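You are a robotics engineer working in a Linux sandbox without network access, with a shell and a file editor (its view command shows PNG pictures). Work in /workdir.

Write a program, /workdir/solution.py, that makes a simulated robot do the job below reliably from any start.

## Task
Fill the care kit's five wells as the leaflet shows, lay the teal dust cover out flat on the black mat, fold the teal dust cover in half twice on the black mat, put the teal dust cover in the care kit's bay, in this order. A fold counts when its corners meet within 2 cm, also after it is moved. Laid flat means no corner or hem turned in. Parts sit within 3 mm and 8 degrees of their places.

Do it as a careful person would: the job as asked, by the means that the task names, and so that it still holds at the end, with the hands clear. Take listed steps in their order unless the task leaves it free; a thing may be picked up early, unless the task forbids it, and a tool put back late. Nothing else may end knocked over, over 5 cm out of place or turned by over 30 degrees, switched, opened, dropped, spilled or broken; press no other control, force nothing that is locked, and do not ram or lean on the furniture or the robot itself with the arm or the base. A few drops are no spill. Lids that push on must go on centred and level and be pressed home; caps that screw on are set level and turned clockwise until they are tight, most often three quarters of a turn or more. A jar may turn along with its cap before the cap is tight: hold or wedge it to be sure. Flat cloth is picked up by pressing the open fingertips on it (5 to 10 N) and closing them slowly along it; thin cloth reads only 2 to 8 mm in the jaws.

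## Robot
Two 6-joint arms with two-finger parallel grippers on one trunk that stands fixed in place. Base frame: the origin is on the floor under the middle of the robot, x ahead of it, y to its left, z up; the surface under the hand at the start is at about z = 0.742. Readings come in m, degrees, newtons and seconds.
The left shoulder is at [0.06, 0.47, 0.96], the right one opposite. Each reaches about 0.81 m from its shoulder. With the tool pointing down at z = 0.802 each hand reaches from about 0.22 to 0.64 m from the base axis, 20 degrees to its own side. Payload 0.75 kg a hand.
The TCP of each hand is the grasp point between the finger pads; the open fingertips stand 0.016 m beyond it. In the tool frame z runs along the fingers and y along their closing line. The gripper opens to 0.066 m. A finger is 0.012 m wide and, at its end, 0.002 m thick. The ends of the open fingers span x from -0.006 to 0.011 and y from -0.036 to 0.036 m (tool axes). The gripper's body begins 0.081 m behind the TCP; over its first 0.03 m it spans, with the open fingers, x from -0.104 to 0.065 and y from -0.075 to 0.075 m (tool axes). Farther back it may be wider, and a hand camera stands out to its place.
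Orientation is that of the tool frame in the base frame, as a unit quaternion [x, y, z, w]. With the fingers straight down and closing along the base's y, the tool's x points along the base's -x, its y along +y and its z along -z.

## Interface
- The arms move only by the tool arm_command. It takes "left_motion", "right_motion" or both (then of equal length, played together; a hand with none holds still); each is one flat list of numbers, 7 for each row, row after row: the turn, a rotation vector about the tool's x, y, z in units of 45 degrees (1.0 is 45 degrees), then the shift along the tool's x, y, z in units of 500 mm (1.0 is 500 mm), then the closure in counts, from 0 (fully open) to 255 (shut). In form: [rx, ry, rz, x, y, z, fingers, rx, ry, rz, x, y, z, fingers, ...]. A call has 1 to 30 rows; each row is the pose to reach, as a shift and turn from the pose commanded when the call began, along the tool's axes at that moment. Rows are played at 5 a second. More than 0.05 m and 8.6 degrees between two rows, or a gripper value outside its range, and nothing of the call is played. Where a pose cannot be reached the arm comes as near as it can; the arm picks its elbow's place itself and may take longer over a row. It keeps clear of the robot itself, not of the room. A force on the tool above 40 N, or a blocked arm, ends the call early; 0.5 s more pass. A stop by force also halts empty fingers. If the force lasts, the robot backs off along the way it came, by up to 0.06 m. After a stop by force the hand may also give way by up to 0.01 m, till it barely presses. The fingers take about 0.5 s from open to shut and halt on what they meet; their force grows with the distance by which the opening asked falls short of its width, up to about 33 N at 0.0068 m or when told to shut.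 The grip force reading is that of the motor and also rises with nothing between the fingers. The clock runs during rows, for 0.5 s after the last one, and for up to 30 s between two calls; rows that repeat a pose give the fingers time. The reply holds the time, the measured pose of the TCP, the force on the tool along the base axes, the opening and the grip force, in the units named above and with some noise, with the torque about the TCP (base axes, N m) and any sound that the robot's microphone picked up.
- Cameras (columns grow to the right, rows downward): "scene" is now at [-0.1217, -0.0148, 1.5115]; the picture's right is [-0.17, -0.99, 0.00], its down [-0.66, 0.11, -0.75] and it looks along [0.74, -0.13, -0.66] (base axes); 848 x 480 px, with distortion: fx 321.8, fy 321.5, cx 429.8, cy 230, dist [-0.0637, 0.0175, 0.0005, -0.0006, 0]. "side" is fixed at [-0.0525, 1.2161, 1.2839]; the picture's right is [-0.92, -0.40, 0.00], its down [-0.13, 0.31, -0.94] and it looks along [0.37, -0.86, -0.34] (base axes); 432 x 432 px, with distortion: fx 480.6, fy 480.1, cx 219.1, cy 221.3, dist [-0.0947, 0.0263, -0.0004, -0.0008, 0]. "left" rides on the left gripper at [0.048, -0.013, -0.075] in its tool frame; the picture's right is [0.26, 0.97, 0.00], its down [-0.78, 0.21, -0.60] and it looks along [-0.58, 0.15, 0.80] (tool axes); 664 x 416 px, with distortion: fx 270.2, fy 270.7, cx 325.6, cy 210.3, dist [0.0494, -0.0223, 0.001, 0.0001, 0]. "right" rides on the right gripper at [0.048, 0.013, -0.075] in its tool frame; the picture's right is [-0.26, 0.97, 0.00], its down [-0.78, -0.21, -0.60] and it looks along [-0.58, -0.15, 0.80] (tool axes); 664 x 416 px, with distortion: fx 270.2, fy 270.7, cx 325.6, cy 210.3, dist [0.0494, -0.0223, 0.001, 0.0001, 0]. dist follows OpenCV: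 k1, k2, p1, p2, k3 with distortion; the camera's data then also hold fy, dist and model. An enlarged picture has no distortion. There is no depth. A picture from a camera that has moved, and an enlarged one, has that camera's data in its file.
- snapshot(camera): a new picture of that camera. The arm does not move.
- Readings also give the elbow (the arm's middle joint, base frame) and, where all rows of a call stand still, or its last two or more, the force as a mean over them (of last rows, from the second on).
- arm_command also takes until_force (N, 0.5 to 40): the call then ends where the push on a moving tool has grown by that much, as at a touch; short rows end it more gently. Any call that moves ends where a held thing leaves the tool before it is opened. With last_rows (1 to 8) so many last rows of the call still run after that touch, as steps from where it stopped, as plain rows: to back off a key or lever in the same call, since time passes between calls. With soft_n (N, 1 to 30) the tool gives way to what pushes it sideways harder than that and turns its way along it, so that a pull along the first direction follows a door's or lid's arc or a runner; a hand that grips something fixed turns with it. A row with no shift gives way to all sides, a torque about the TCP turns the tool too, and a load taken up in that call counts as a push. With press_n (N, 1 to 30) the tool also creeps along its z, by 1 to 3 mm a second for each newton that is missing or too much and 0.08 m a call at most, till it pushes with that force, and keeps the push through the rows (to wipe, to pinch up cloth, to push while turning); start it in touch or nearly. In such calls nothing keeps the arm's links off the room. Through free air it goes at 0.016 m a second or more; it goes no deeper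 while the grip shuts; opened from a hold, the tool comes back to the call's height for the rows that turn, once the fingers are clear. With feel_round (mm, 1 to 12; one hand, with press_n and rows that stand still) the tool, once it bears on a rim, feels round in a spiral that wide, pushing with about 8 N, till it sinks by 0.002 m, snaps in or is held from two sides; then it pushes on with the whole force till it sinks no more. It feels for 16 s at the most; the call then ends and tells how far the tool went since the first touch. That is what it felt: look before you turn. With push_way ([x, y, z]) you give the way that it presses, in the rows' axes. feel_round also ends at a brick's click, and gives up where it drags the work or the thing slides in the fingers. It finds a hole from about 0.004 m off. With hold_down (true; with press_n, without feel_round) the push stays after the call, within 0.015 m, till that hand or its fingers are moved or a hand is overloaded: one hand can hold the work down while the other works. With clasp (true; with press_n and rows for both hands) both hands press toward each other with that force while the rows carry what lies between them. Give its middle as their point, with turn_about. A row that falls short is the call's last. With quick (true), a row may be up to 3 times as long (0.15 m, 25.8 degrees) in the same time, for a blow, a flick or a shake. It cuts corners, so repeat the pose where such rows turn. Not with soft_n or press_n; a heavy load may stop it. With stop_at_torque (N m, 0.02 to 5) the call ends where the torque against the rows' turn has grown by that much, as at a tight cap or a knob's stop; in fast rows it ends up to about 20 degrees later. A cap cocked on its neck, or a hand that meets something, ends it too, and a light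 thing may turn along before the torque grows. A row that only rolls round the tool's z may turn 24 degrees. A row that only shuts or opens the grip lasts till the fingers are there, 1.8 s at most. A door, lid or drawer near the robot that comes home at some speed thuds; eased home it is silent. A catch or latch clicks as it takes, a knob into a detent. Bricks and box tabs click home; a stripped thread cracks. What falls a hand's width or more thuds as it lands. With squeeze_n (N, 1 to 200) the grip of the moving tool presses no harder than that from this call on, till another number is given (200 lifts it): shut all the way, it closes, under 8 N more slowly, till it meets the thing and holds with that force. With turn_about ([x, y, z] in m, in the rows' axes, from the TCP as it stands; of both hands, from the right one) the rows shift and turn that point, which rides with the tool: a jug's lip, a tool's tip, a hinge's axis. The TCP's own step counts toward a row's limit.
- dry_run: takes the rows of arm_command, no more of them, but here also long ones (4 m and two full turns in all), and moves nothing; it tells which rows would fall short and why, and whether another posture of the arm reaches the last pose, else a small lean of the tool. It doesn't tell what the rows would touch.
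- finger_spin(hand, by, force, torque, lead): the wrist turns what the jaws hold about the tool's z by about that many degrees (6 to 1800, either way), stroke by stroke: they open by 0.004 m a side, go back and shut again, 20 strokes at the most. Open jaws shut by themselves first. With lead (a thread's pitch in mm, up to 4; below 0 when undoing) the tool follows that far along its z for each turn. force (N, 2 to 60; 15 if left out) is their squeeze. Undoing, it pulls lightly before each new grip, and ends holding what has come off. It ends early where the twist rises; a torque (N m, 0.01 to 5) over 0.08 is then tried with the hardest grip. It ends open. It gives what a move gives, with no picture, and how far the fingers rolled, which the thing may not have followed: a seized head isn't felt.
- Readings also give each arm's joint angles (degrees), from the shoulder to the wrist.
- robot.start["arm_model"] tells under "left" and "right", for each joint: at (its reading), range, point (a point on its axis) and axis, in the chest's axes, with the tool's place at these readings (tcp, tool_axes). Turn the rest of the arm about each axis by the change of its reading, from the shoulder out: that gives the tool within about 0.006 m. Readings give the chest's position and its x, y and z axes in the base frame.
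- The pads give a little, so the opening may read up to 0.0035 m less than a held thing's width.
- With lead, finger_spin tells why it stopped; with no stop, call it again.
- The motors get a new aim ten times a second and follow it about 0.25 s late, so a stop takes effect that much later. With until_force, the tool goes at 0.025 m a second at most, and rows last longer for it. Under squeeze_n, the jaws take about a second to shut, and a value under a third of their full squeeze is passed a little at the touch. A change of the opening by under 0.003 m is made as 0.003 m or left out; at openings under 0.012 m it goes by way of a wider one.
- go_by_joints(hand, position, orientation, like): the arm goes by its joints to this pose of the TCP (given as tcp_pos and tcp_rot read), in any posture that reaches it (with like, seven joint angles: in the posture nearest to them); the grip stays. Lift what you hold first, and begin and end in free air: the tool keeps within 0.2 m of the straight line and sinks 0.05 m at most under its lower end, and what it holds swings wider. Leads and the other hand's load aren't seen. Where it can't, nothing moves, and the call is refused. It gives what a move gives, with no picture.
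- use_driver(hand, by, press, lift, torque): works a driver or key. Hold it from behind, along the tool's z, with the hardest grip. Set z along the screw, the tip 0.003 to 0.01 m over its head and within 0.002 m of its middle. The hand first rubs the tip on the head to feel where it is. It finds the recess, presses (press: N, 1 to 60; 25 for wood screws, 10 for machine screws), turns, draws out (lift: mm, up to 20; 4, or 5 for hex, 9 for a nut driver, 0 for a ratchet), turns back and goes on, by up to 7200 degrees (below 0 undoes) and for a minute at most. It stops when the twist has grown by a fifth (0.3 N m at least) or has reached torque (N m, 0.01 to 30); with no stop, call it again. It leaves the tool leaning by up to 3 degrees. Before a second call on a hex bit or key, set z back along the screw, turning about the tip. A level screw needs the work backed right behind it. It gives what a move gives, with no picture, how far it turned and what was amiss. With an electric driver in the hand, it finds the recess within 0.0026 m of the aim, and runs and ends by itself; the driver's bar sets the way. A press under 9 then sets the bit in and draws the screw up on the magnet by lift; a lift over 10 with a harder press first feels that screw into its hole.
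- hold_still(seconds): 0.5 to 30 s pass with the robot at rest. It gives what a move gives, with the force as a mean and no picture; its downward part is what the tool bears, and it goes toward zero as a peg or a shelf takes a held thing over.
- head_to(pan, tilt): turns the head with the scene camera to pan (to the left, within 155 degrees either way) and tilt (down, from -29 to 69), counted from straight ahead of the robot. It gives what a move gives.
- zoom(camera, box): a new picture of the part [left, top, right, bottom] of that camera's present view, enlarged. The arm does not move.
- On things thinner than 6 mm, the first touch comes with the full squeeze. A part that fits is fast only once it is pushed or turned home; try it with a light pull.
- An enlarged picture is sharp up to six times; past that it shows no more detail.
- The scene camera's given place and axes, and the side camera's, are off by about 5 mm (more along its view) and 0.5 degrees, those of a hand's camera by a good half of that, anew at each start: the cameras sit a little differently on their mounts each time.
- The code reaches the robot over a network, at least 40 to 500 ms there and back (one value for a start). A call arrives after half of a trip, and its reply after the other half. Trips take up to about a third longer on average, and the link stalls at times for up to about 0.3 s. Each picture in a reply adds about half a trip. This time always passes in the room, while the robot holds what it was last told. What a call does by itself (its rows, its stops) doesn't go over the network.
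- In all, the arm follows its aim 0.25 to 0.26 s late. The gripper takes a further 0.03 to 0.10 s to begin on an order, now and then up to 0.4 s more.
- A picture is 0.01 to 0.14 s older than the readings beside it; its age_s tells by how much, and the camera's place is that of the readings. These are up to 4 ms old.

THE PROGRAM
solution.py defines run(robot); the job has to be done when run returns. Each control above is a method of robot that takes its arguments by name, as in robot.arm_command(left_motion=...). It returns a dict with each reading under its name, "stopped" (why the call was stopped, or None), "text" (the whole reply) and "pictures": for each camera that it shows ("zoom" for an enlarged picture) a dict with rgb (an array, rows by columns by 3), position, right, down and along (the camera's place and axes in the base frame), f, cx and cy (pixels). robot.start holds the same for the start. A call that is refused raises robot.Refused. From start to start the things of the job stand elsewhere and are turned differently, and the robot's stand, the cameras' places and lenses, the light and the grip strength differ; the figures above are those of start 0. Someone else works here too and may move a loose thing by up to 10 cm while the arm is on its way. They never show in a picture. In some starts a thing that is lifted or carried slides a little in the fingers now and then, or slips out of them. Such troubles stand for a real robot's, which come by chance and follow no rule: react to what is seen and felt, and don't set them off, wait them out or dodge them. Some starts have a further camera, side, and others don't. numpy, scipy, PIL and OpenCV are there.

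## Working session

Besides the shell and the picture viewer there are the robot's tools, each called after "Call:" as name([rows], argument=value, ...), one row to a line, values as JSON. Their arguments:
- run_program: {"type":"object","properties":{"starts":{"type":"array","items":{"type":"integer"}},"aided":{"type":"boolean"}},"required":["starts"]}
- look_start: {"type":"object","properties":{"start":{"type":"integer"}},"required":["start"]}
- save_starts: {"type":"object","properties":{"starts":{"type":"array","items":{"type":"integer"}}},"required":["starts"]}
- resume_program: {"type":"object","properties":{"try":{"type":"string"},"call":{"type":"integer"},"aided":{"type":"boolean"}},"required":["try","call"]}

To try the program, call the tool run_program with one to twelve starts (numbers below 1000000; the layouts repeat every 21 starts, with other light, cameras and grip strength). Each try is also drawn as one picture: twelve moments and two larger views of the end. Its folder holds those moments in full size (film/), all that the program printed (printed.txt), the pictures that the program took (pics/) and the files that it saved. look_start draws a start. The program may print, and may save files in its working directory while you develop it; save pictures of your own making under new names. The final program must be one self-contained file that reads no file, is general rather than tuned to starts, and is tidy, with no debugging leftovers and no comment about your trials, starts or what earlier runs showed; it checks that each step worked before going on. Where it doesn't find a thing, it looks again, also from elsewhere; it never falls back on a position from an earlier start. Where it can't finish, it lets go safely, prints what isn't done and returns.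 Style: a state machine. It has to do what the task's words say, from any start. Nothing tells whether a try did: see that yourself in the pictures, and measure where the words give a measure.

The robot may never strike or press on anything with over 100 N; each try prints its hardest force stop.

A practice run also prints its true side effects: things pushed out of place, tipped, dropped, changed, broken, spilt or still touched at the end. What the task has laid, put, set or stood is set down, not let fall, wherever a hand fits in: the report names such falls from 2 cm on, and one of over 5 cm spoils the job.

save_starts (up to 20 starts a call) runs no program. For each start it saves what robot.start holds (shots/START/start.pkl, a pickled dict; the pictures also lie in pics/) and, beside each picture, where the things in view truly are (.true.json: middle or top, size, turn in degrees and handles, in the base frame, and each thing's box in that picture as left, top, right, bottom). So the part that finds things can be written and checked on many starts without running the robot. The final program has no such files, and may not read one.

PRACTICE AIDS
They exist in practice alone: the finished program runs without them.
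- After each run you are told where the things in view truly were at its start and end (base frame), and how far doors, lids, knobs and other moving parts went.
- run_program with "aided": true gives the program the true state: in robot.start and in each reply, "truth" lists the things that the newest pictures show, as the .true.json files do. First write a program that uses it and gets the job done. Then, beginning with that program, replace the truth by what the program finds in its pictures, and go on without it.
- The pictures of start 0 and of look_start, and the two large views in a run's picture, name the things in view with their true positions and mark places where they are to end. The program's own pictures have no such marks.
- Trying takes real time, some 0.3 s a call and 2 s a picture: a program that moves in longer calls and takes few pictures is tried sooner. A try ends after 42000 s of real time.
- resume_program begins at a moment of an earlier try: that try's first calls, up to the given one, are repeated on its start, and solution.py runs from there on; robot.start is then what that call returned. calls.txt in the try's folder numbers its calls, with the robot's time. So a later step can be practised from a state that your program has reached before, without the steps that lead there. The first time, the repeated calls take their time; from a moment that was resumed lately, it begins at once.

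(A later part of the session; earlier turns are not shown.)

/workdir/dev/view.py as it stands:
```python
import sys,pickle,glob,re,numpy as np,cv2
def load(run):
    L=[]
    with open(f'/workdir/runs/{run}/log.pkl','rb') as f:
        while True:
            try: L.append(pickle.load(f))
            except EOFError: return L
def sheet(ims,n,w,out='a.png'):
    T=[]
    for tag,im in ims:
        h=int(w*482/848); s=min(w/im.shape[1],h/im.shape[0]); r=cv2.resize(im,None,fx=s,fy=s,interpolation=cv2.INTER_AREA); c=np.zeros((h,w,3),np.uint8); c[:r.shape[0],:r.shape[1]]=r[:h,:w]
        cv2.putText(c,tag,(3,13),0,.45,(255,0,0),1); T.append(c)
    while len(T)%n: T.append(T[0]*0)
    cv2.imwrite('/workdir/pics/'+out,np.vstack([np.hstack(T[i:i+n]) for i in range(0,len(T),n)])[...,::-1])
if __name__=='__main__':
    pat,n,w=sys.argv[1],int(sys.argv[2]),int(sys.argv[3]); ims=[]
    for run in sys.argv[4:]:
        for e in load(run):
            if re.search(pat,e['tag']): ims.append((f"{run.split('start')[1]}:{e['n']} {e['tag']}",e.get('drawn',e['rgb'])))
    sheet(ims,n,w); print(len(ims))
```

```bash
cd /workdir/dev; cat p2_arm.py; cat exp23.py; cat flat.py
```

```text
# ---------------------------------------------------------------- arms

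JOINTS = [0, 1, 3, 4, 5, 6]
WRIST_BACK = 0.2  # from the TCP back to the wrist
ELBOW_STRAIGHT = math.radians(11)


class Arm:
    """Kinematics of one arm, as its motors read it and as it truly stands.

    The fit holds: six joint offsets, a turn and a shift of the arm's foot, a turn and a shift of the
    hand camera on its mount, and the flex of elbow and wrist under the arm's weight.
    """

    FIT_MEAN = np.r_[np.zeros(18), -0.001, -0.002]
    FIT_SPREAD = np.r_[[0.02, 0.01, 0.01, 0.06, 0.02, 0.02], [0.008] * 3, [0.008] * 3, [0.004] * 3, [0.002] * 3,
                       0.0005, 0.001]

    def __init__(self, name, start):
        model, chest = start["arm_model"][name], np.array(start["chest position"], float)
        frame = np.array(start["chest axes"], float).T
        self.name = name
        self.zero = np.radians(np.array(model["at"], float)[JOINTS])
        self.limits = np.radians(np.array(model["range"], float)[JOINTS])
        self.points = np.array(model["point"], float)[JOINTS] @ frame.T + chest
        self.axes = unit(np.array(model["axis"], float)[JOINTS]) @ frame.T
        self.tcp = frame @ model["tcp"] + chest
        self.tool = Rotation.from_matrix(frame @ np.array(model["tool_axes"], float).T).as_matrix()
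        self.shoulder = self.points[1]
        self.fit = self.FIT_MEAN.copy()
        self.grip = 0.0
        self.read(start)
        self.aim, self.adrift = self.q.copy(), True

    def read(self, reply):
        rough = np.radians(np.array(reply[self.name + "_joint angles"], float)[JOINTS])
        self.read_pos = np.array(reply[self.name + "_tcp_pos"], float)
        pos, axes, points, ways = self.chain(rough)
        shift = self.jacobian(pos, points, ways)[:3]
        self.q = rough + shift.T @ np.linalg.solve(shift @ shift.T + 1e-3 * np.eye(3), self.read_pos - pos)
        self.read_axes = self.chain(self.q)[1]
        self.opening = reply[self.name + "_width"]
        self.force = np.array(reply[self.name + "_wrist_force"], float)

    def chain(self, q):
        """Tool pose, joint places and joint axes for the joint angles q."""
        turn, shift = np.eye(3), np.zeros(3)
        points, ways = np.empty((6, 3)), np.empty((6, 3))
        for j in range(6):
            points[j], ways[j] = turn @ self.points[j] + shift, turn @ self.axes[j]
            turn = turn @ rot(self.axes[j] * (q[j] - self.zero[j]))
            shift = points[j] - turn @ self.points[j]
        return turn @ self.tcp + shift, turn @ self.tool, points, ways

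    @staticmethod
    def jacobian(pos, points, ways):
        return np.vstack([cross(ways, pos - points).T, ways.T])

    @staticmethod
    def load(pos, points, ways):
        """Rough torque of the arm's own weight on each joint."""
        middles = np.array([points[1] + points[2], points[2] + points[4], points[4] + pos]) / 2
        carried = np.array([[1, 1, 1], [1, 1, 1], [0, 1, 1], [0, 0, 1], [0, 0, 1], [0, 0, 1]]) * [7.8, 7.8, 8.8]
        lever = carried @ middles - carried.sum(1)[:, None] * points
        return lever[:, 0] * ways[:, 1] - lever[:, 1] * ways[:, 0]

    def true_chain(self, q, fit=None):
        fit = self.fit if fit is None else fit
        pos, _, points, ways = self.chain(q)
        flex = self.load(pos, points, ways) * [0, 0, fit[18], 0, fit[19], 0]
        pos, axes, points, ways = self.chain(q + fit[:6] + flex)
        turn = rot(fit[6:9])
        shift = self.shoulder + fit[9:12] - turn @ self.shoulder
        return turn @ pos + shift, turn @ axes, points @ turn.T + shift, ways @ turn.T

    @property
    def pose(self):
        return self.true_chain(self.q)[:2]

    @property
    def tip(self):
        pos, axes = self.pose
        return pos + axes @ TIP

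    def camera_pose(self, q, mount, fit=None):
        """True pose of the hand camera, whose stated place in the tool frame is mount."""
        fit = self.fit if fit is None else fit
        pos, axes = self.true_chain(q, fit)[:2]
        return axes @ rot(fit[12:15]) @ mount[0], pos + axes @ (mount[1] + fit[15:18])

    def solve(self, pos, axes, q):
        """Joint readings, near q, at which the tool truly has this pose; None where it is out of reach."""
        q = np.array(q, float)
        for _ in range(25):
            now, now_axes, points, ways = self.true_chain(q)
            error = np.r_[pos - now, cv2.Rodrigues(axes @ now_axes.T)[0].ravel()]
            if abs(error).max() < 5e-5:
                free = (q > self.limits[:, 0] + 0.05).all() and (q < self.limits[:, 1] - 0.05).all()
                return q if free and q[2] > ELBOW_STRAIGHT + 0.15 else None
            jac = self.jacobian(now, points, ways)
            step = np.linalg.solve(jac.T @ jac + 1e-6 * np.eye(6), jac.T @ error)
            q += step * min(1.0, 0.4 / abs(step).max())
        return None

    def stretch(self, pos, axes):
        """Distance from the shoulder to the wrist, with a surcharge for a low wrist; beyond 0.59 it is out of reach."""
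        wrist = pos - WRIST_BACK * axes[:, 2] - self.shoulder
        return length(wrist) + 0.27 * max(-wrist[2], 0.0)

    def bearing(self, pos):
        return heading(np.asarray(pos)[:2] - self.shoulder[:2])

    def guess(self, pos, axes):
        """Joint angles near the pose, with the elbow up and the forearm not rolled."""
        side, wrist = SIDE[self.name], pos - WRIST_BACK * axes[:, 2] - self.shoulder
        bearing = heading(wrist)
        half = math.acos(min(length(wrist) / 0.606, 0.99))
        rise = math.atan2(wrist[2], length(wrist[:2]))
        lift, bend = math.pi / 2 - rise - half - ELBOW_STRAIGHT, 2 * half + ELBOW_STRAIGHT
        tilt = math.atan2(axes[:2, 2] @ way(bearing), -axes[2, 2])
        roll = wrap(heading(axes[:2, 1]) - 90 - bearing)
        return np.array([-side * math.radians(bearing), lift, bend, 0.0, math.pi - lift - bend - tilt,
                         side * math.radians(roll)])

    def posture(self, pos, axes):
        """Joint readings for the pose, or None."""
        if not 0.2 < self.stretch(pos, axes) < 0.6:
            return None
        return self.solve(pos, axes, self.guess(pos, axes))

    def play(self, q):
        """How far each joint sags beyond its aim, and how far friction lets it trail."""
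        pos, _, points, ways = self.chain(q)
        load = self.load(pos, points, ways)
        sag = np.array([0, 0.18 * load[1], 0.1 * load[2], 0, 0, 0])
        trail = np.array([0.16, 0.35 + 0.1 * abs(load[1]), 0.45, 0.22, 0.25, 0.25])
        return np.radians(sag), np.radians(trail)


def tip_pose(tip, axes):
    """The tool pose that puts the fingers' ends at tip."""
    return np.asarray(tip, float) - axes @ TIP, axes


def blend(start, goal, share):
    """The pose part of the way between two poses."""
    return start[0] + (goal[0] - start[0]) * share, start[1] @ rot(rotvec(start[1].T @ goal[1]) * share)


def counts(opening):
    return float(np.clip(255 * (1 - opening / FULL_OPENING), 0, 255))


class Rig:
    """The robot's controls, in true coordinates and with the joints' sag and friction made up for."""

    def __init__(self, robot):
        self.robot = robot
        self.arms = {name: Arm(name, robot.start) for name in HANDS}
        self.stopped = None
        self.head_turn, self.head_shift = np.eye(3), np.zeros(3)
        self.head = None

    def __getitem__(self, name):
        return self.arms[name]

    def note(self, reply):
        for arm in self.arms.values():
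            arm.read(reply)
        self.stopped = reply["stopped"]
        return reply

    def wait(self, seconds):
        self.note(self.robot.hold_still(seconds=seconds))

    def jump(self, name, q):
        """Goes to a posture by the joints, in free air; after it the arm's aim is known exactly."""
        arm = self[name]
        aim = q - arm.play(q)[0]
        pos, axes = arm.chain(aim)[:2]
        like = np.insert(np.degrees(aim), 2, 0.0)
        self.note(self.robot.go_by_joints(hand=name, position=pos.tolist(), like=like.tolist(),
                                          orientation=Rotation.from_matrix(axes).as_quat().tolist()))
        arm.aim, arm.adrift = aim, False

    def arrive(self, postures):
        """Checks, in free air, that the hands have come to the ends of these tracks, and sets them right if not."""
        for name, track in postures.items():
            arm, limit = self[name], self[name].play(track[-1])[1] + 0.028
            if (abs(arm.q - track[-1]) > limit).any():
                hook("astray", self, name, track[-1])
                self.jump(name, track[-1])
                if (abs(arm.q - track[-1]) > 1.5 * limit).any():
                    raise Trouble(f"the {name} hand is held up on its way")

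    def send(self, tracks, **options):
        """Plays rows of joint aims and a grip, one list for each hand. False if the robot stopped early."""
        rows = {name: [np.r_[self[name].aim, self[name].grip]] for name in tracks}
        for k in range(len(next(iter(tracks.values())))):
            parts = 1
            for name, track in tracks.items():
                before, after = self[name].chain(rows[name][-1]), self[name].chain(track[k])
                turn = math.degrees(length(rotvec(before[1].T @ after[1])))
                parts = max(parts, math.ceil(length(after[0] - before[0]) / 0.048), math.ceil(turn / 8.3))
            for name, track in tracks.items():
                rows[name] += list(np.linspace(rows[name][-1], track[k], parts + 1)[1:])
        total = len(next(iter(rows.values()))) - 1
        size = math.ceil(total / math.ceil(total / 30))
        for first in range(1, total + 1, size):
            motions = {}
            for name, track in rows.items():
                arm = self[name]
                origin, frame = arm.chain(arm.aim)[:2]
                motions[name + "_motion"] = flat = []
                for row in track[first:first + size]:
                    pos, axes = arm.chain(row)[:2]
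                    flat += np.r_[np.degrees(rotvec(frame.T @ axes)) / 45, (pos - origin) @ frame / 0.5, row[6]].tolist()
            self.note(self.robot.arm_command(**motions, **options))
            for name, track in rows.items():
                arm, last = self[name], track[first:first + size][-1]
                arm.aim, arm.grip = last[:6], last[6]
                if self.stopped:
                    arm.aim, arm.adrift = arm.q - arm.play(arm.q)[0], True
            if self.stopped:
                return False
        return True

    def trace(self, paths, speed, spin, begin=None):
        """Joint readings, row by row, that take each hand along its path of poses; the hands keep in step."""
        postures = {name: [begin[name] if begin else self[name].q] for name in paths}
        now = {name: self[name].true_chain(postures[name][0])[:2] for name in paths}
        legs = len(next(iter(paths.values())))
        spans = []
        for leg in range(legs):
            span = 1e-6
            for name, path in paths.items():
                start, goal = path[leg - 1] if leg else now[name], path[leg]
                span = max(span, length(goal[0] - start[0]) / speed,
                           math.degrees(length(rotvec(start[1].T @ goal[1]))) / spin)
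            spans.append(span)
        times = np.r_[0, np.cumsum(spans)]
        for moment in np.linspace(0, times[-1], max(1, math.ceil(times[-1] / 0.2)) + 1)[1:]:
            leg = min(int(np.searchsorted(times, moment)) - 1, legs - 1)
            for name, path in paths.items():
                pose = blend(path[leg - 1] if leg else now[name], path[leg], (moment - times[leg]) / spans[leg])
                q = self[name].solve(*pose, postures[name][-1])
                if q is None:
                    raise Trouble(f"the {name} hand cannot reach {np.round(pose[0], 3)}")
                postures[name].append(q)
        return postures

    def aims(self, name, postures, opening=None):
        """Rows that lead each joint by as much as it will trail."""
        arm, rows = self[name], []
        grips = np.linspace(arm.grip, arm.grip if opening is None else counts(opening), len(postures))[1:]
        for before, q, closure in zip(postures, postures[1:], grips):
            sag, trail = arm.play(q)
            rows.append(np.r_[q - sag + trail * np.clip((q - before) / 0.0008, -1, 1), closure])
        return rows

    def move(self, paths, speed=0.18, spin=36.0, opening=None, **options):
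        """Takes hands along straight legs through the given true poses. False if the robot stopped early."""
        return self.follow(self.trace(paths, speed, spin), opening, **options)

    def follow(self, postures, opening=None, **options):
        openings = opening if isinstance(opening, dict) else dict.fromkeys(postures, opening)
        return self.send({name: self.aims(name, track, openings[name]) for name, track in postures.items()}, **options)

    def creep(self, name, goal, rows=1):
        """Rows to a near goal that lead each joint by as much as it trails now, if it goes on the same way."""
        arm = self[name]
        q = arm.solve(*goal, arm.q)
        if q is None:
            raise Trouble(f"the {name} hand cannot reach {np.round(goal[0], 3)}")
        sag, trail = arm.play(arm.q)
        error = q - arm.q
        lead = (arm.aim + sag - arm.q) * np.sign(error)
        lead = np.where(lead > 0.5 * trail, np.minimum(lead, 2 * trail), 0.85 * trail) * np.sign(error)
        return [np.r_[np.where(abs(error) > 0.0006, step - arm.play(step)[0] + lead, arm.aim), arm.grip]
                for step in np.linspace(arm.q, q, rows + 1)[1:]]

    def settle(self, goals, within=0.0008, tries=4):
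        """Works off what is left between the hands and their goals, in free air."""
        for _ in range(tries):
            tracks = {name: self.creep(name, (pos, axes)) for name, (pos, axes) in goals.items()
                      if length(self[name].pose[0] - pos) > within or length(rotvec(self[name].pose[1].T @ axes)) > 0.012}
            if not tracks or not self.send(tracks):
                return

    def jaws(self, names, opening, rows=1, **options):
        """Changes the opening over so many rows while the arms hold their aims."""
        tracks = {name: [np.r_[self[name].aim, closure]
                         for closure in np.linspace(self[name].grip, counts(opening), rows + 1)[1:]] for name in names}
        return self.send(tracks, **options)

    def turn_head(self, pan, tilt):
        self.note(self.robot.head_to(pan=pan, tilt=tilt))
        self.wait(0.5)

    def _true_camera(self, name, picture):
        camera = Camera(picture)
        if name == "scene":
            return camera.placed(camera.axes @ self.head_turn, camera.pos + camera.axes @ self.head_shift)
        arm = self[name]
        camera.mount = arm.read_axes.T @ camera.axes, (camera.pos - arm.read_pos) @ arm.read_axes
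        camera.q, camera.opening = arm.q, arm.opening
        camera.axes, camera.pos = arm.camera_pose(arm.q, camera.mount)
        return camera

    def look(self, name):
        camera = self._true_camera(name, self.robot.snapshot(camera=name)["pictures"][name])
        if name == "scene":
            self.head = camera
        return camera

    def enlarge(self, points, margin=6):
        """An enlarged picture from the head camera that holds all these points."""
        pixels = self.head.pixel(points)
        low = np.clip(pixels.min(0) - margin, 0, self.head.size - 21)
        high = np.clip(pixels.max(0) + margin, low + 20, self.head.size - 1)
        reply = self.robot.zoom(camera="scene", box=[int(v) for v in (*low, *high)])
        return self._true_camera("scene", reply["pictures"]["zoom"])

def run(robot):
    global F1_BIAS,F1_OPEN
    spy,job,rig=quick_setup(robot); job.blocks=dev_blocks(job); V=variant('e23')
    F1_BIAS,F1_OPEN=[(0.004,.065),(0.004,.052),(0.0,.052)][V%3]; print('VARIANT',F1_BIAS,F1_OPEN,job.mat.centre)
    drive(job,'inspect',spy.t+300,('fold_once',))
    if job.lies_flat(job.cloth): drive(job,'fold_once',spy.t+210,('recover','inspect'))
import sys,glob,os,numpy as np
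G={'__name__':'x'}; exec(open('/workdir/solution.py').read(),G); globals().update({k:v for k,v in G.items() if k!='print' and not k.startswith('__')})
import view
for d in sorted(sum((glob.glob('/workdir/runs/'+p) for p in sys.argv[1:]),[])):
    if not os.path.exists(d+'/log.pkl'): continue
    for e in view.load(os.path.basename(d)):
        if e['tag']!='inspect': continue
        t=[t for t in e['truth'] or [] if 'cover' in t['name']]
        if not t or t[0]['lies_open']<.85: continue
        c=Camera.__new__(Camera); c.__dict__.update(e); o=find_cloth(c); C=np.array(t[0]['own_corners'])
        try: H=o.hem_corners()
        except Trouble: print(d[14:],e['n'],'no hem'); continue
        K=o.corners(); b=o.box(); out=unit(unit(b-np.roll(b,1,0))+unit(b-np.roll(b,-1,0)))
        T=C[length(H[:,None]-C[None,:,:2]).argmin(1)]
        dent=[o.inside(np.linspace(H[i],H[(i+1)%4],30)[3:-3]).min() for i in range(4)]
        print(d[14:],e['n'],'open %.2f area %.3f'%(t[0]['lies_open'],o.area/CLOTH.prod()),'sides',((length(H-np.roll(H,-1,0))-np.tile(CLOTH,2))*1e3).round(),'blunt',(((H-K)*out).sum(1)*1e3).round(),'dent',(np.array(dent)*1e3).round(),'| true',((length(T[:,:2]-np.roll(T[:,:2],-1,0))-np.tile(CLOTH,2))*1e3).round(),'in',(((H-T[:,:2])*out).sum(1)*1e3).round(),'z',((T[:,2]-MAT_Z)*1e3).round())
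```

```bash
cd /workdir/dev; cp p8_job.py old/p8_before_rail.py; python3 flat.py '0*' 2>&1 | tail -32; cat p4_plan.py; cat dry.py
```

```text
Traceback (most recent call last):
  File "/workdir/dev/flat.py", line 7, in <module>
    if e['tag']!='inspect': continue
       ~^^^^^^^
KeyError: 'tag'

# ---------------------------------------------------------------- keeping clear of things

def box_points(low, high, step=0.025):
    """Points on the faces of a box."""
    axes = [np.linspace(a, b, max(2, round((b - a) / step) + 1)) for a, b in zip(low, high)]
    points = np.stack(np.meshgrid(*axes), -1).reshape(-1, 3)
    return points[(np.isclose(points, low) | np.isclose(points, high)).any(1)]


HAND_BOXES = np.array([[[-0.104, -0.075, -0.13], [0.065, 0.075, -0.081]],  # gripper body
                       [[0.034, -0.028, -0.09], [0.063, 0.028, -0.06]],  # hand camera
                       [[-0.04, -0.04, -0.24], [0.04, 0.04, -0.13]]])  # wrist
BODY_POINTS = np.vstack([box_points(*box) for box in HAND_BOXES])


def finger_points(opening):
    depth = np.array([0.0, 0.008, 0.018, 0.03, 0.045, 0.06, 0.08])
    return np.vstack([np.c_[TIP[0] + sx * (0.006 + 0.2 * depth),
                            sy * (opening / 2 + outer * (0.003 + 0.4 * depth)), TIP[2] - depth]
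                      for sx in (-1, 0, 1) for sy in (-1, 1) for outer in (0, 1)])


class Block:
    """Something that stands on the table: a rounded rectangle in plan, up to a height."""

    def __init__(self, centre, top, radius=0.0, half=(0.0, 0.0), turn=0.0):
        self.centre, self.top, self.radius, self.half = np.array(centre[:2], float), top, radius, np.array(half, float)
        self.axes = np.array([way(turn), way(turn + 90)])

    def aside(self, xy):
        """Distance in plan."""
        return length(np.maximum(abs((xy[..., :2] - self.centre) @ self.axes.T) - self.half, 0)) - self.radius

    def gap(self, points):
        aside, above = self.aside(points), points[..., 2] - self.top
        return np.hypot(np.maximum(aside, 0), np.maximum(above, 0)) + np.minimum(np.maximum(aside, above), 0)


class Heap(Block):
    """Crumpled cloth, within its silhouette."""

    def __init__(self, outline):
        super().__init__(outline.centre, MAT_Z + 0.075)
        self.outline = outline

    def aside(self, xy):
        return np.maximum(-self.outline.inside(xy), length(xy[..., :2] - self.centre) - 0.25)


def least_gap(blocks, points):
    return min((float(block.gap(points).min()) for block in blocks), default=1.0)


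def hand_gap(pose, opening, blocks):
    """The least distance from the hand to the blocks, and from all of it but the fingers to the mat."""
    body = pose[0] + BODY_POINTS @ pose[1].T
    fingers = pose[0] + finger_points(opening) @ pose[1].T
    return min(body[:, 2].min() - MAT_Z, least_gap(blocks, np.vstack([body, fingers])))


def forearm_gap(arm, q, blocks):
    points = arm.true_chain(q)[2]
    line = np.linspace(points[2], points[4], 8)
    return min(line[:, 2].min() - MAT_Z, least_gap(blocks, line)) - 0.045


def between_hands(first, second, opening=0.03):
    """The least distance between two hands."""
    if length(first[0] - second[0]) > 0.55:
        return 0.1
    gaps = []
    for one, two in ((first, second), (second, first)):
        local = (one[0] + np.vstack([BODY_POINTS, finger_points(opening)]) @ one[1].T - two[0]) @ two[1]
        for low, high in HAND_BOXES:
            gaps.append(length(np.maximum(np.maximum(low - local, local - high), 0)).min())
    return min(min(gaps), length(first[0] - second[0]) - opening - 0.02)


def leaned(arm, tip, axes, stretch=0.575):
    """The pose with the fingers' ends at tip, its axes swung away from the shoulder just enough to reach there."""
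    pivot = at(-normal_of(way(arm.bearing(tip))), 0.0)
    poses = [tip_pose(tip, rot(pivot * math.radians(swing)) @ axes) for swing in range(0, 112, 2)]
    stretches = np.array([arm.stretch(*pose) for pose in poses])
    return poses[int(np.argmax(stretches <= max(stretch, stretches.min())))]


def lifted(arm, pose, z):
    """The pose, raised to at least this height of the fingers' ends."""
    tip = pose[0] + pose[1] @ TIP
    return leaned(arm, at(tip, z), pose[1], max(0.585, arm.stretch(*pose))) if tip[2] < z else pose


def route(rig, goals, blocks, floors, load=None):
    """Postures that take hands up, across at the lowest clear one of these heights, and down to their goal poses.

    load holds the points, in the tool's frame, of what a hand carries.
    """
    best = None
    for floor in floors:
        try:
            rise = rig.trace({name: [lifted(rig[name], rig[name].pose, floor)] for name in goals}, 0.2, 38)
            above = {name: rig[name].posture(*lifted(rig[name], goal, floor)) for name, goal in goals.items()}
            if any(q is None for q in above.values()):
                continue
            descent = rig.trace({name: [goal] for name, goal in goals.items()}, 0.18, 38, above)
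        except Trouble:
            continue
        rows = 1 + int(max(np.max(abs(above[name] - rise[name][-1]) / np.radians([4.5, 5, 7, 8, 8, 8])) for name in goals))
        across = {name: np.linspace(rise[name][-1], above[name], rows + 1) for name in goals}
        gap = 1.0
        for k in range(rows + 1):
            poses = {name: rig[name].true_chain(across[name][k] if name in goals else rig[name].q)[:2] for name in HANDS}
            gap = min([gap, between_hands(*poses.values())] + [hand_gap(poses[name], 0.05, blocks) for name in goals])
            for name in goals if load is not None else ():
                points = poses[name][0] + load @ poses[name][1].T
                gap = min(gap, least_gap(blocks, points), points[:, 2].min() - MAT_Z)
        if best is None or gap > best[0]:
            best = gap, {name: rise[name][:-1] + list(across[name]) + descent[name][1:] for name in goals}
        if gap > 0.018:
            break
    if best is None or best[0] < 0.005:
        raise Trouble("there is no clear way for the hand")
    return best[1]


def travel(rig, goals, blocks, opening=None, floor=0.9):
    """Takes empty hands up, across and down to their goal poses."""
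    for name in goals:
        arm = rig[name]
        if arm.adrift:
            rig.move({name: [lifted(arm, arm.pose, floor)]})
            rig.jump(name, arm.q)
    postures = route(rig, goals, blocks, (floor, floor + 0.07, floor + 0.15))
    if not rig.follow(postures, opening):
        raise Trouble(f"the hand was stopped on its way: {rig.stopped}")
    rig.arrive(postures)

# dry.py RUN CALL [logrun tag]: plays solution.py's run() on a kinematic stand-in from a checkpoint; pictures come from a log
import sys,pickle,numpy as np,builtins,os,re
os.makedirs('/tmp/dry',exist_ok=True); os.chdir('/tmp/dry')
G={'__name__':'sol'}; exec(compile(open('/workdir/solution.py').read(),'solution.py','exec'),G); globals().update({k:v for k,v in G.items() if k not in('print',) and not k.startswith('__')})
src=open('/workdir/dev/mock.py').read(); exec(src[src.index('class Mock'):src.index('def top_camera')])
run_,call=sys.argv[1:3]; d=pickle.load(open(f'/workdir/runs/{run_}/ckpt_{call}.pkl','rb')); job=G['loads'](d['blob']); job.kw=d['kw']
m=Mock(int(run_.split('start')[1])%21); m.held=float(os.environ.get('HELD',.0035)); job.rig.robot=m; m.truth=None; m.last={h+'_torque':[0,0,0] for h in HANDS}
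for h in HANDS: m.A[h]=job.rig[h]; m.q[h]=job.rig[h].q.copy(); m.aim[h]=job.rig[h].aim.copy()
sys.path.insert(0,'/workdir/dev'); import view
pics=[e for a in sys.argv[3:] for e in view.load(a.split(':')[0]) if re.search(a.split(':')[1],'%s#%d'%(e['tag'],e['n']))]
def cam_of(e):
    c=G['Camera'].__new__(G['Camera']); c.__dict__.update(e); return c
def enlarge(*a,**k): return cam_of(pics.pop(0) if len(pics)>1 else pics[0])
job.rig.enlarge=enlarge; job.rig.look=lambda n:cam_of(pics[0])
G['quick_setup']=lambda r:(m,job,job.rig); G['print']=builtins.print; G['keep']=lambda j,c,*a,**k:c; G['corners_txt']=lambda s:''; G['ckpt']=lambda *a,**k:None; G['status']=lambda *a,**k:None; G['variant']=lambda t:int(os.environ.get('VAR',0))
G['own']=lambda s:np.array(eval(os.environ.get('OWN','np.zeros((4,3))')))
G['gaps']=G['side_pic']=G['wide']=G['peek']=G['shot']=lambda *a,**k:None
G['run'](m)
g=min([hand_gap(job.rig[h].true_chain(r[h])[:2],.03,job.blocks[1:]) for r in m.trace[::2] for h in HANDS]+[1]); b=min([between_hands(*[job.rig[h].true_chain(r[h])[:2] for h in HANDS]) for r in m.trace[::2]]+[1])
print('sim t %.0f calls %d gap %.0f between %.0f minq5 %.2f'%(m.t,m.n,g*1e3,b*1e3,min(abs(r[h][4]) for r in m.trace for h in HANDS)))
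print({h:np.degrees(m.q[h]).round() for h in HANDS},{h:m.A[h].pose for h in HANDS})
```

```bash
cd /workdir/dev; python3 flat.py '028*' '039*' '05*' 2>&1 | tail -32 | cut -c1-230
```

```text
039_start0 84 open 0.94 area 0.978 sides [ 12. -28.  -0.  -8.] blunt [ 4. -3. -5.  4.] dent [-2. -8. -4. -2.] | true [ 15. -36. -26.  -6.] in [ 6.  4. 11. -1.] z [11.  7. 14.  1.]
039_start0 96 open 0.94 area 0.981 sides [ 12. -26.  -4.  -7.] blunt [ 2. -2. -4.  2.] dent [-2. -8. -4. -3.] | true [ 16. -35. -28.  -4.] in [ 4.  5. 12. -2.] z [ 6.  7. 14.  1.]
039_start0 111 open 0.97 area 1.006 sides [  3. -20.  23.  -7.] blunt [  3. -11.  -1.  12.] dent [-3. -8. -1. -2.] | true [  3. -12.   8. -17.] in [ 6. -6.  4.  7.] z [ 1. 11. 15.  1.]
039_start10 46 open 0.98 area 1.044 sides [ 21. -17.  22.  -7.] blunt [ 3. -6. -1.  5.] dent [-1. -4. -3. -1.] | true [  2. -15.   8.  -3.] in [ 6. 11.  4. -2.] z [ 3. 20. 12. 11.]
039_start13 46 open 0.90 area 0.947 sides [ -9. -37.  10. -10.] blunt [  1. -33.   4.   2.] dent [ -1. -18.  -6.  -2.] | true [ -5. -45.  13.  -6.] in [ 1. -7.  7. -2.] z [ 4. 27.  8.  1.]
039_start13 61 open 0.96 area 1.008 sides [ 19. -18.   7.  -6.] blunt [ 4. -7.  9. 13.] dent [-2. -4. -7. -4.] | true [ 12. -22. -39.  -9.] in [ 2.  7. 28.  6.] z [ 6. 13. 24. 10.]
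039_start13 76 open 0.98 area 1.028 sides [ 10. -15.  26.  -5.] blunt [ 2. -6.  2.  4.] dent [-2. -7. -2. -2.] | true [ 11. -18.  -1.  -3.] in [ 1. -0. 19. -1.] z [ 1.  8. 22.  1.]
039_start2 52 open 0.97 area 1.016 sides [ 13. -29.  20.  -6.] blunt [ 3.  0. -5.  1.] dent [-3. -6. -1. -2.] | true [ -8. -32.  14.  -1.] in [ 8. 10. -2.  2.] z [ 1.  1. 10.  1.]
039_start2 67 open 0.97 area 1.006 sides [ 11. -20.  12.  -6.] blunt [16. -7. -9.  2.] dent [-4. -3. -2. -3.] | true [ -4. -19.   8. -21.] in [29. -7. -3.  4.] z [10. 12. 13.  3.]
039_start5 108 open 0.98 area 1.016 sides [ 11. -10.  16.  -7.] blunt [15.  6.  1.  4.] dent [-1. -8. -1. -6.] | true [  7. -15.  10. -23.] in [16.  5. -1.  1.] z [1. 1. 2. 3.]
039_start5 123 open 0.93 area 0.974 sides [ -2. -19.   2.  -8.] blunt [11. -7. 15.  5.] dent [-7. -4. -3. -4.] | true [ -2. -45. -26. -24.] in [18.  1. 31.  2.] z [1. 2. 1. 4.]
054_start10 48 open 0.98 area 1.044 sides [ 20. -17.  21.  -7.] blunt [ 3. -6. -1.  5.] dent [-1. -4. -3. -1.] | true [  2. -15.   8.  -3.] in [ 6. 11.  3. -2.] z [ 3. 20. 12. 11.]
055_start10 48 open 0.98 area 1.044 sides [ 20. -17.  21.  -7.] blunt [ 3. -6. -1.  5.] dent [-1. -4. -3. -1.] | true [  2. -15.   8.  -3.] in [ 6. 11.  3. -2.] z [ 3. 20. 12. 11.]
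056_start10 48 open 0.98 area 1.044 sides [ 20. -17.  21.  -7.] blunt [ 3. -6. -1.  5.] dent [-1. -4. -3. -1.] | true [  2. -15.   8.  -3.] in [ 6. 11.  3. -2.] z [ 3. 20. 12. 11.]
057_start13 78 open 0.98 area 1.028 sides [  9. -15.  25.  -5.] blunt [ 2. -6.  2.  4.] dent [-2. -7. -2. -2.] | true [ 11. -18.  -1.  -3.] in [ 1. -0. 19. -1.] z [ 1.  8. 22.  1.]
058_start2 69 open 0.97 area 1.006 sides [ 11. -21.  13.  -6.] blunt [16. -8. -9.  2.] dent [-3. -4. -1. -3.] | true [ -4. -19.   8. -21.] in [29. -7. -4.  4.] z [10. 12. 13.  3.]
```

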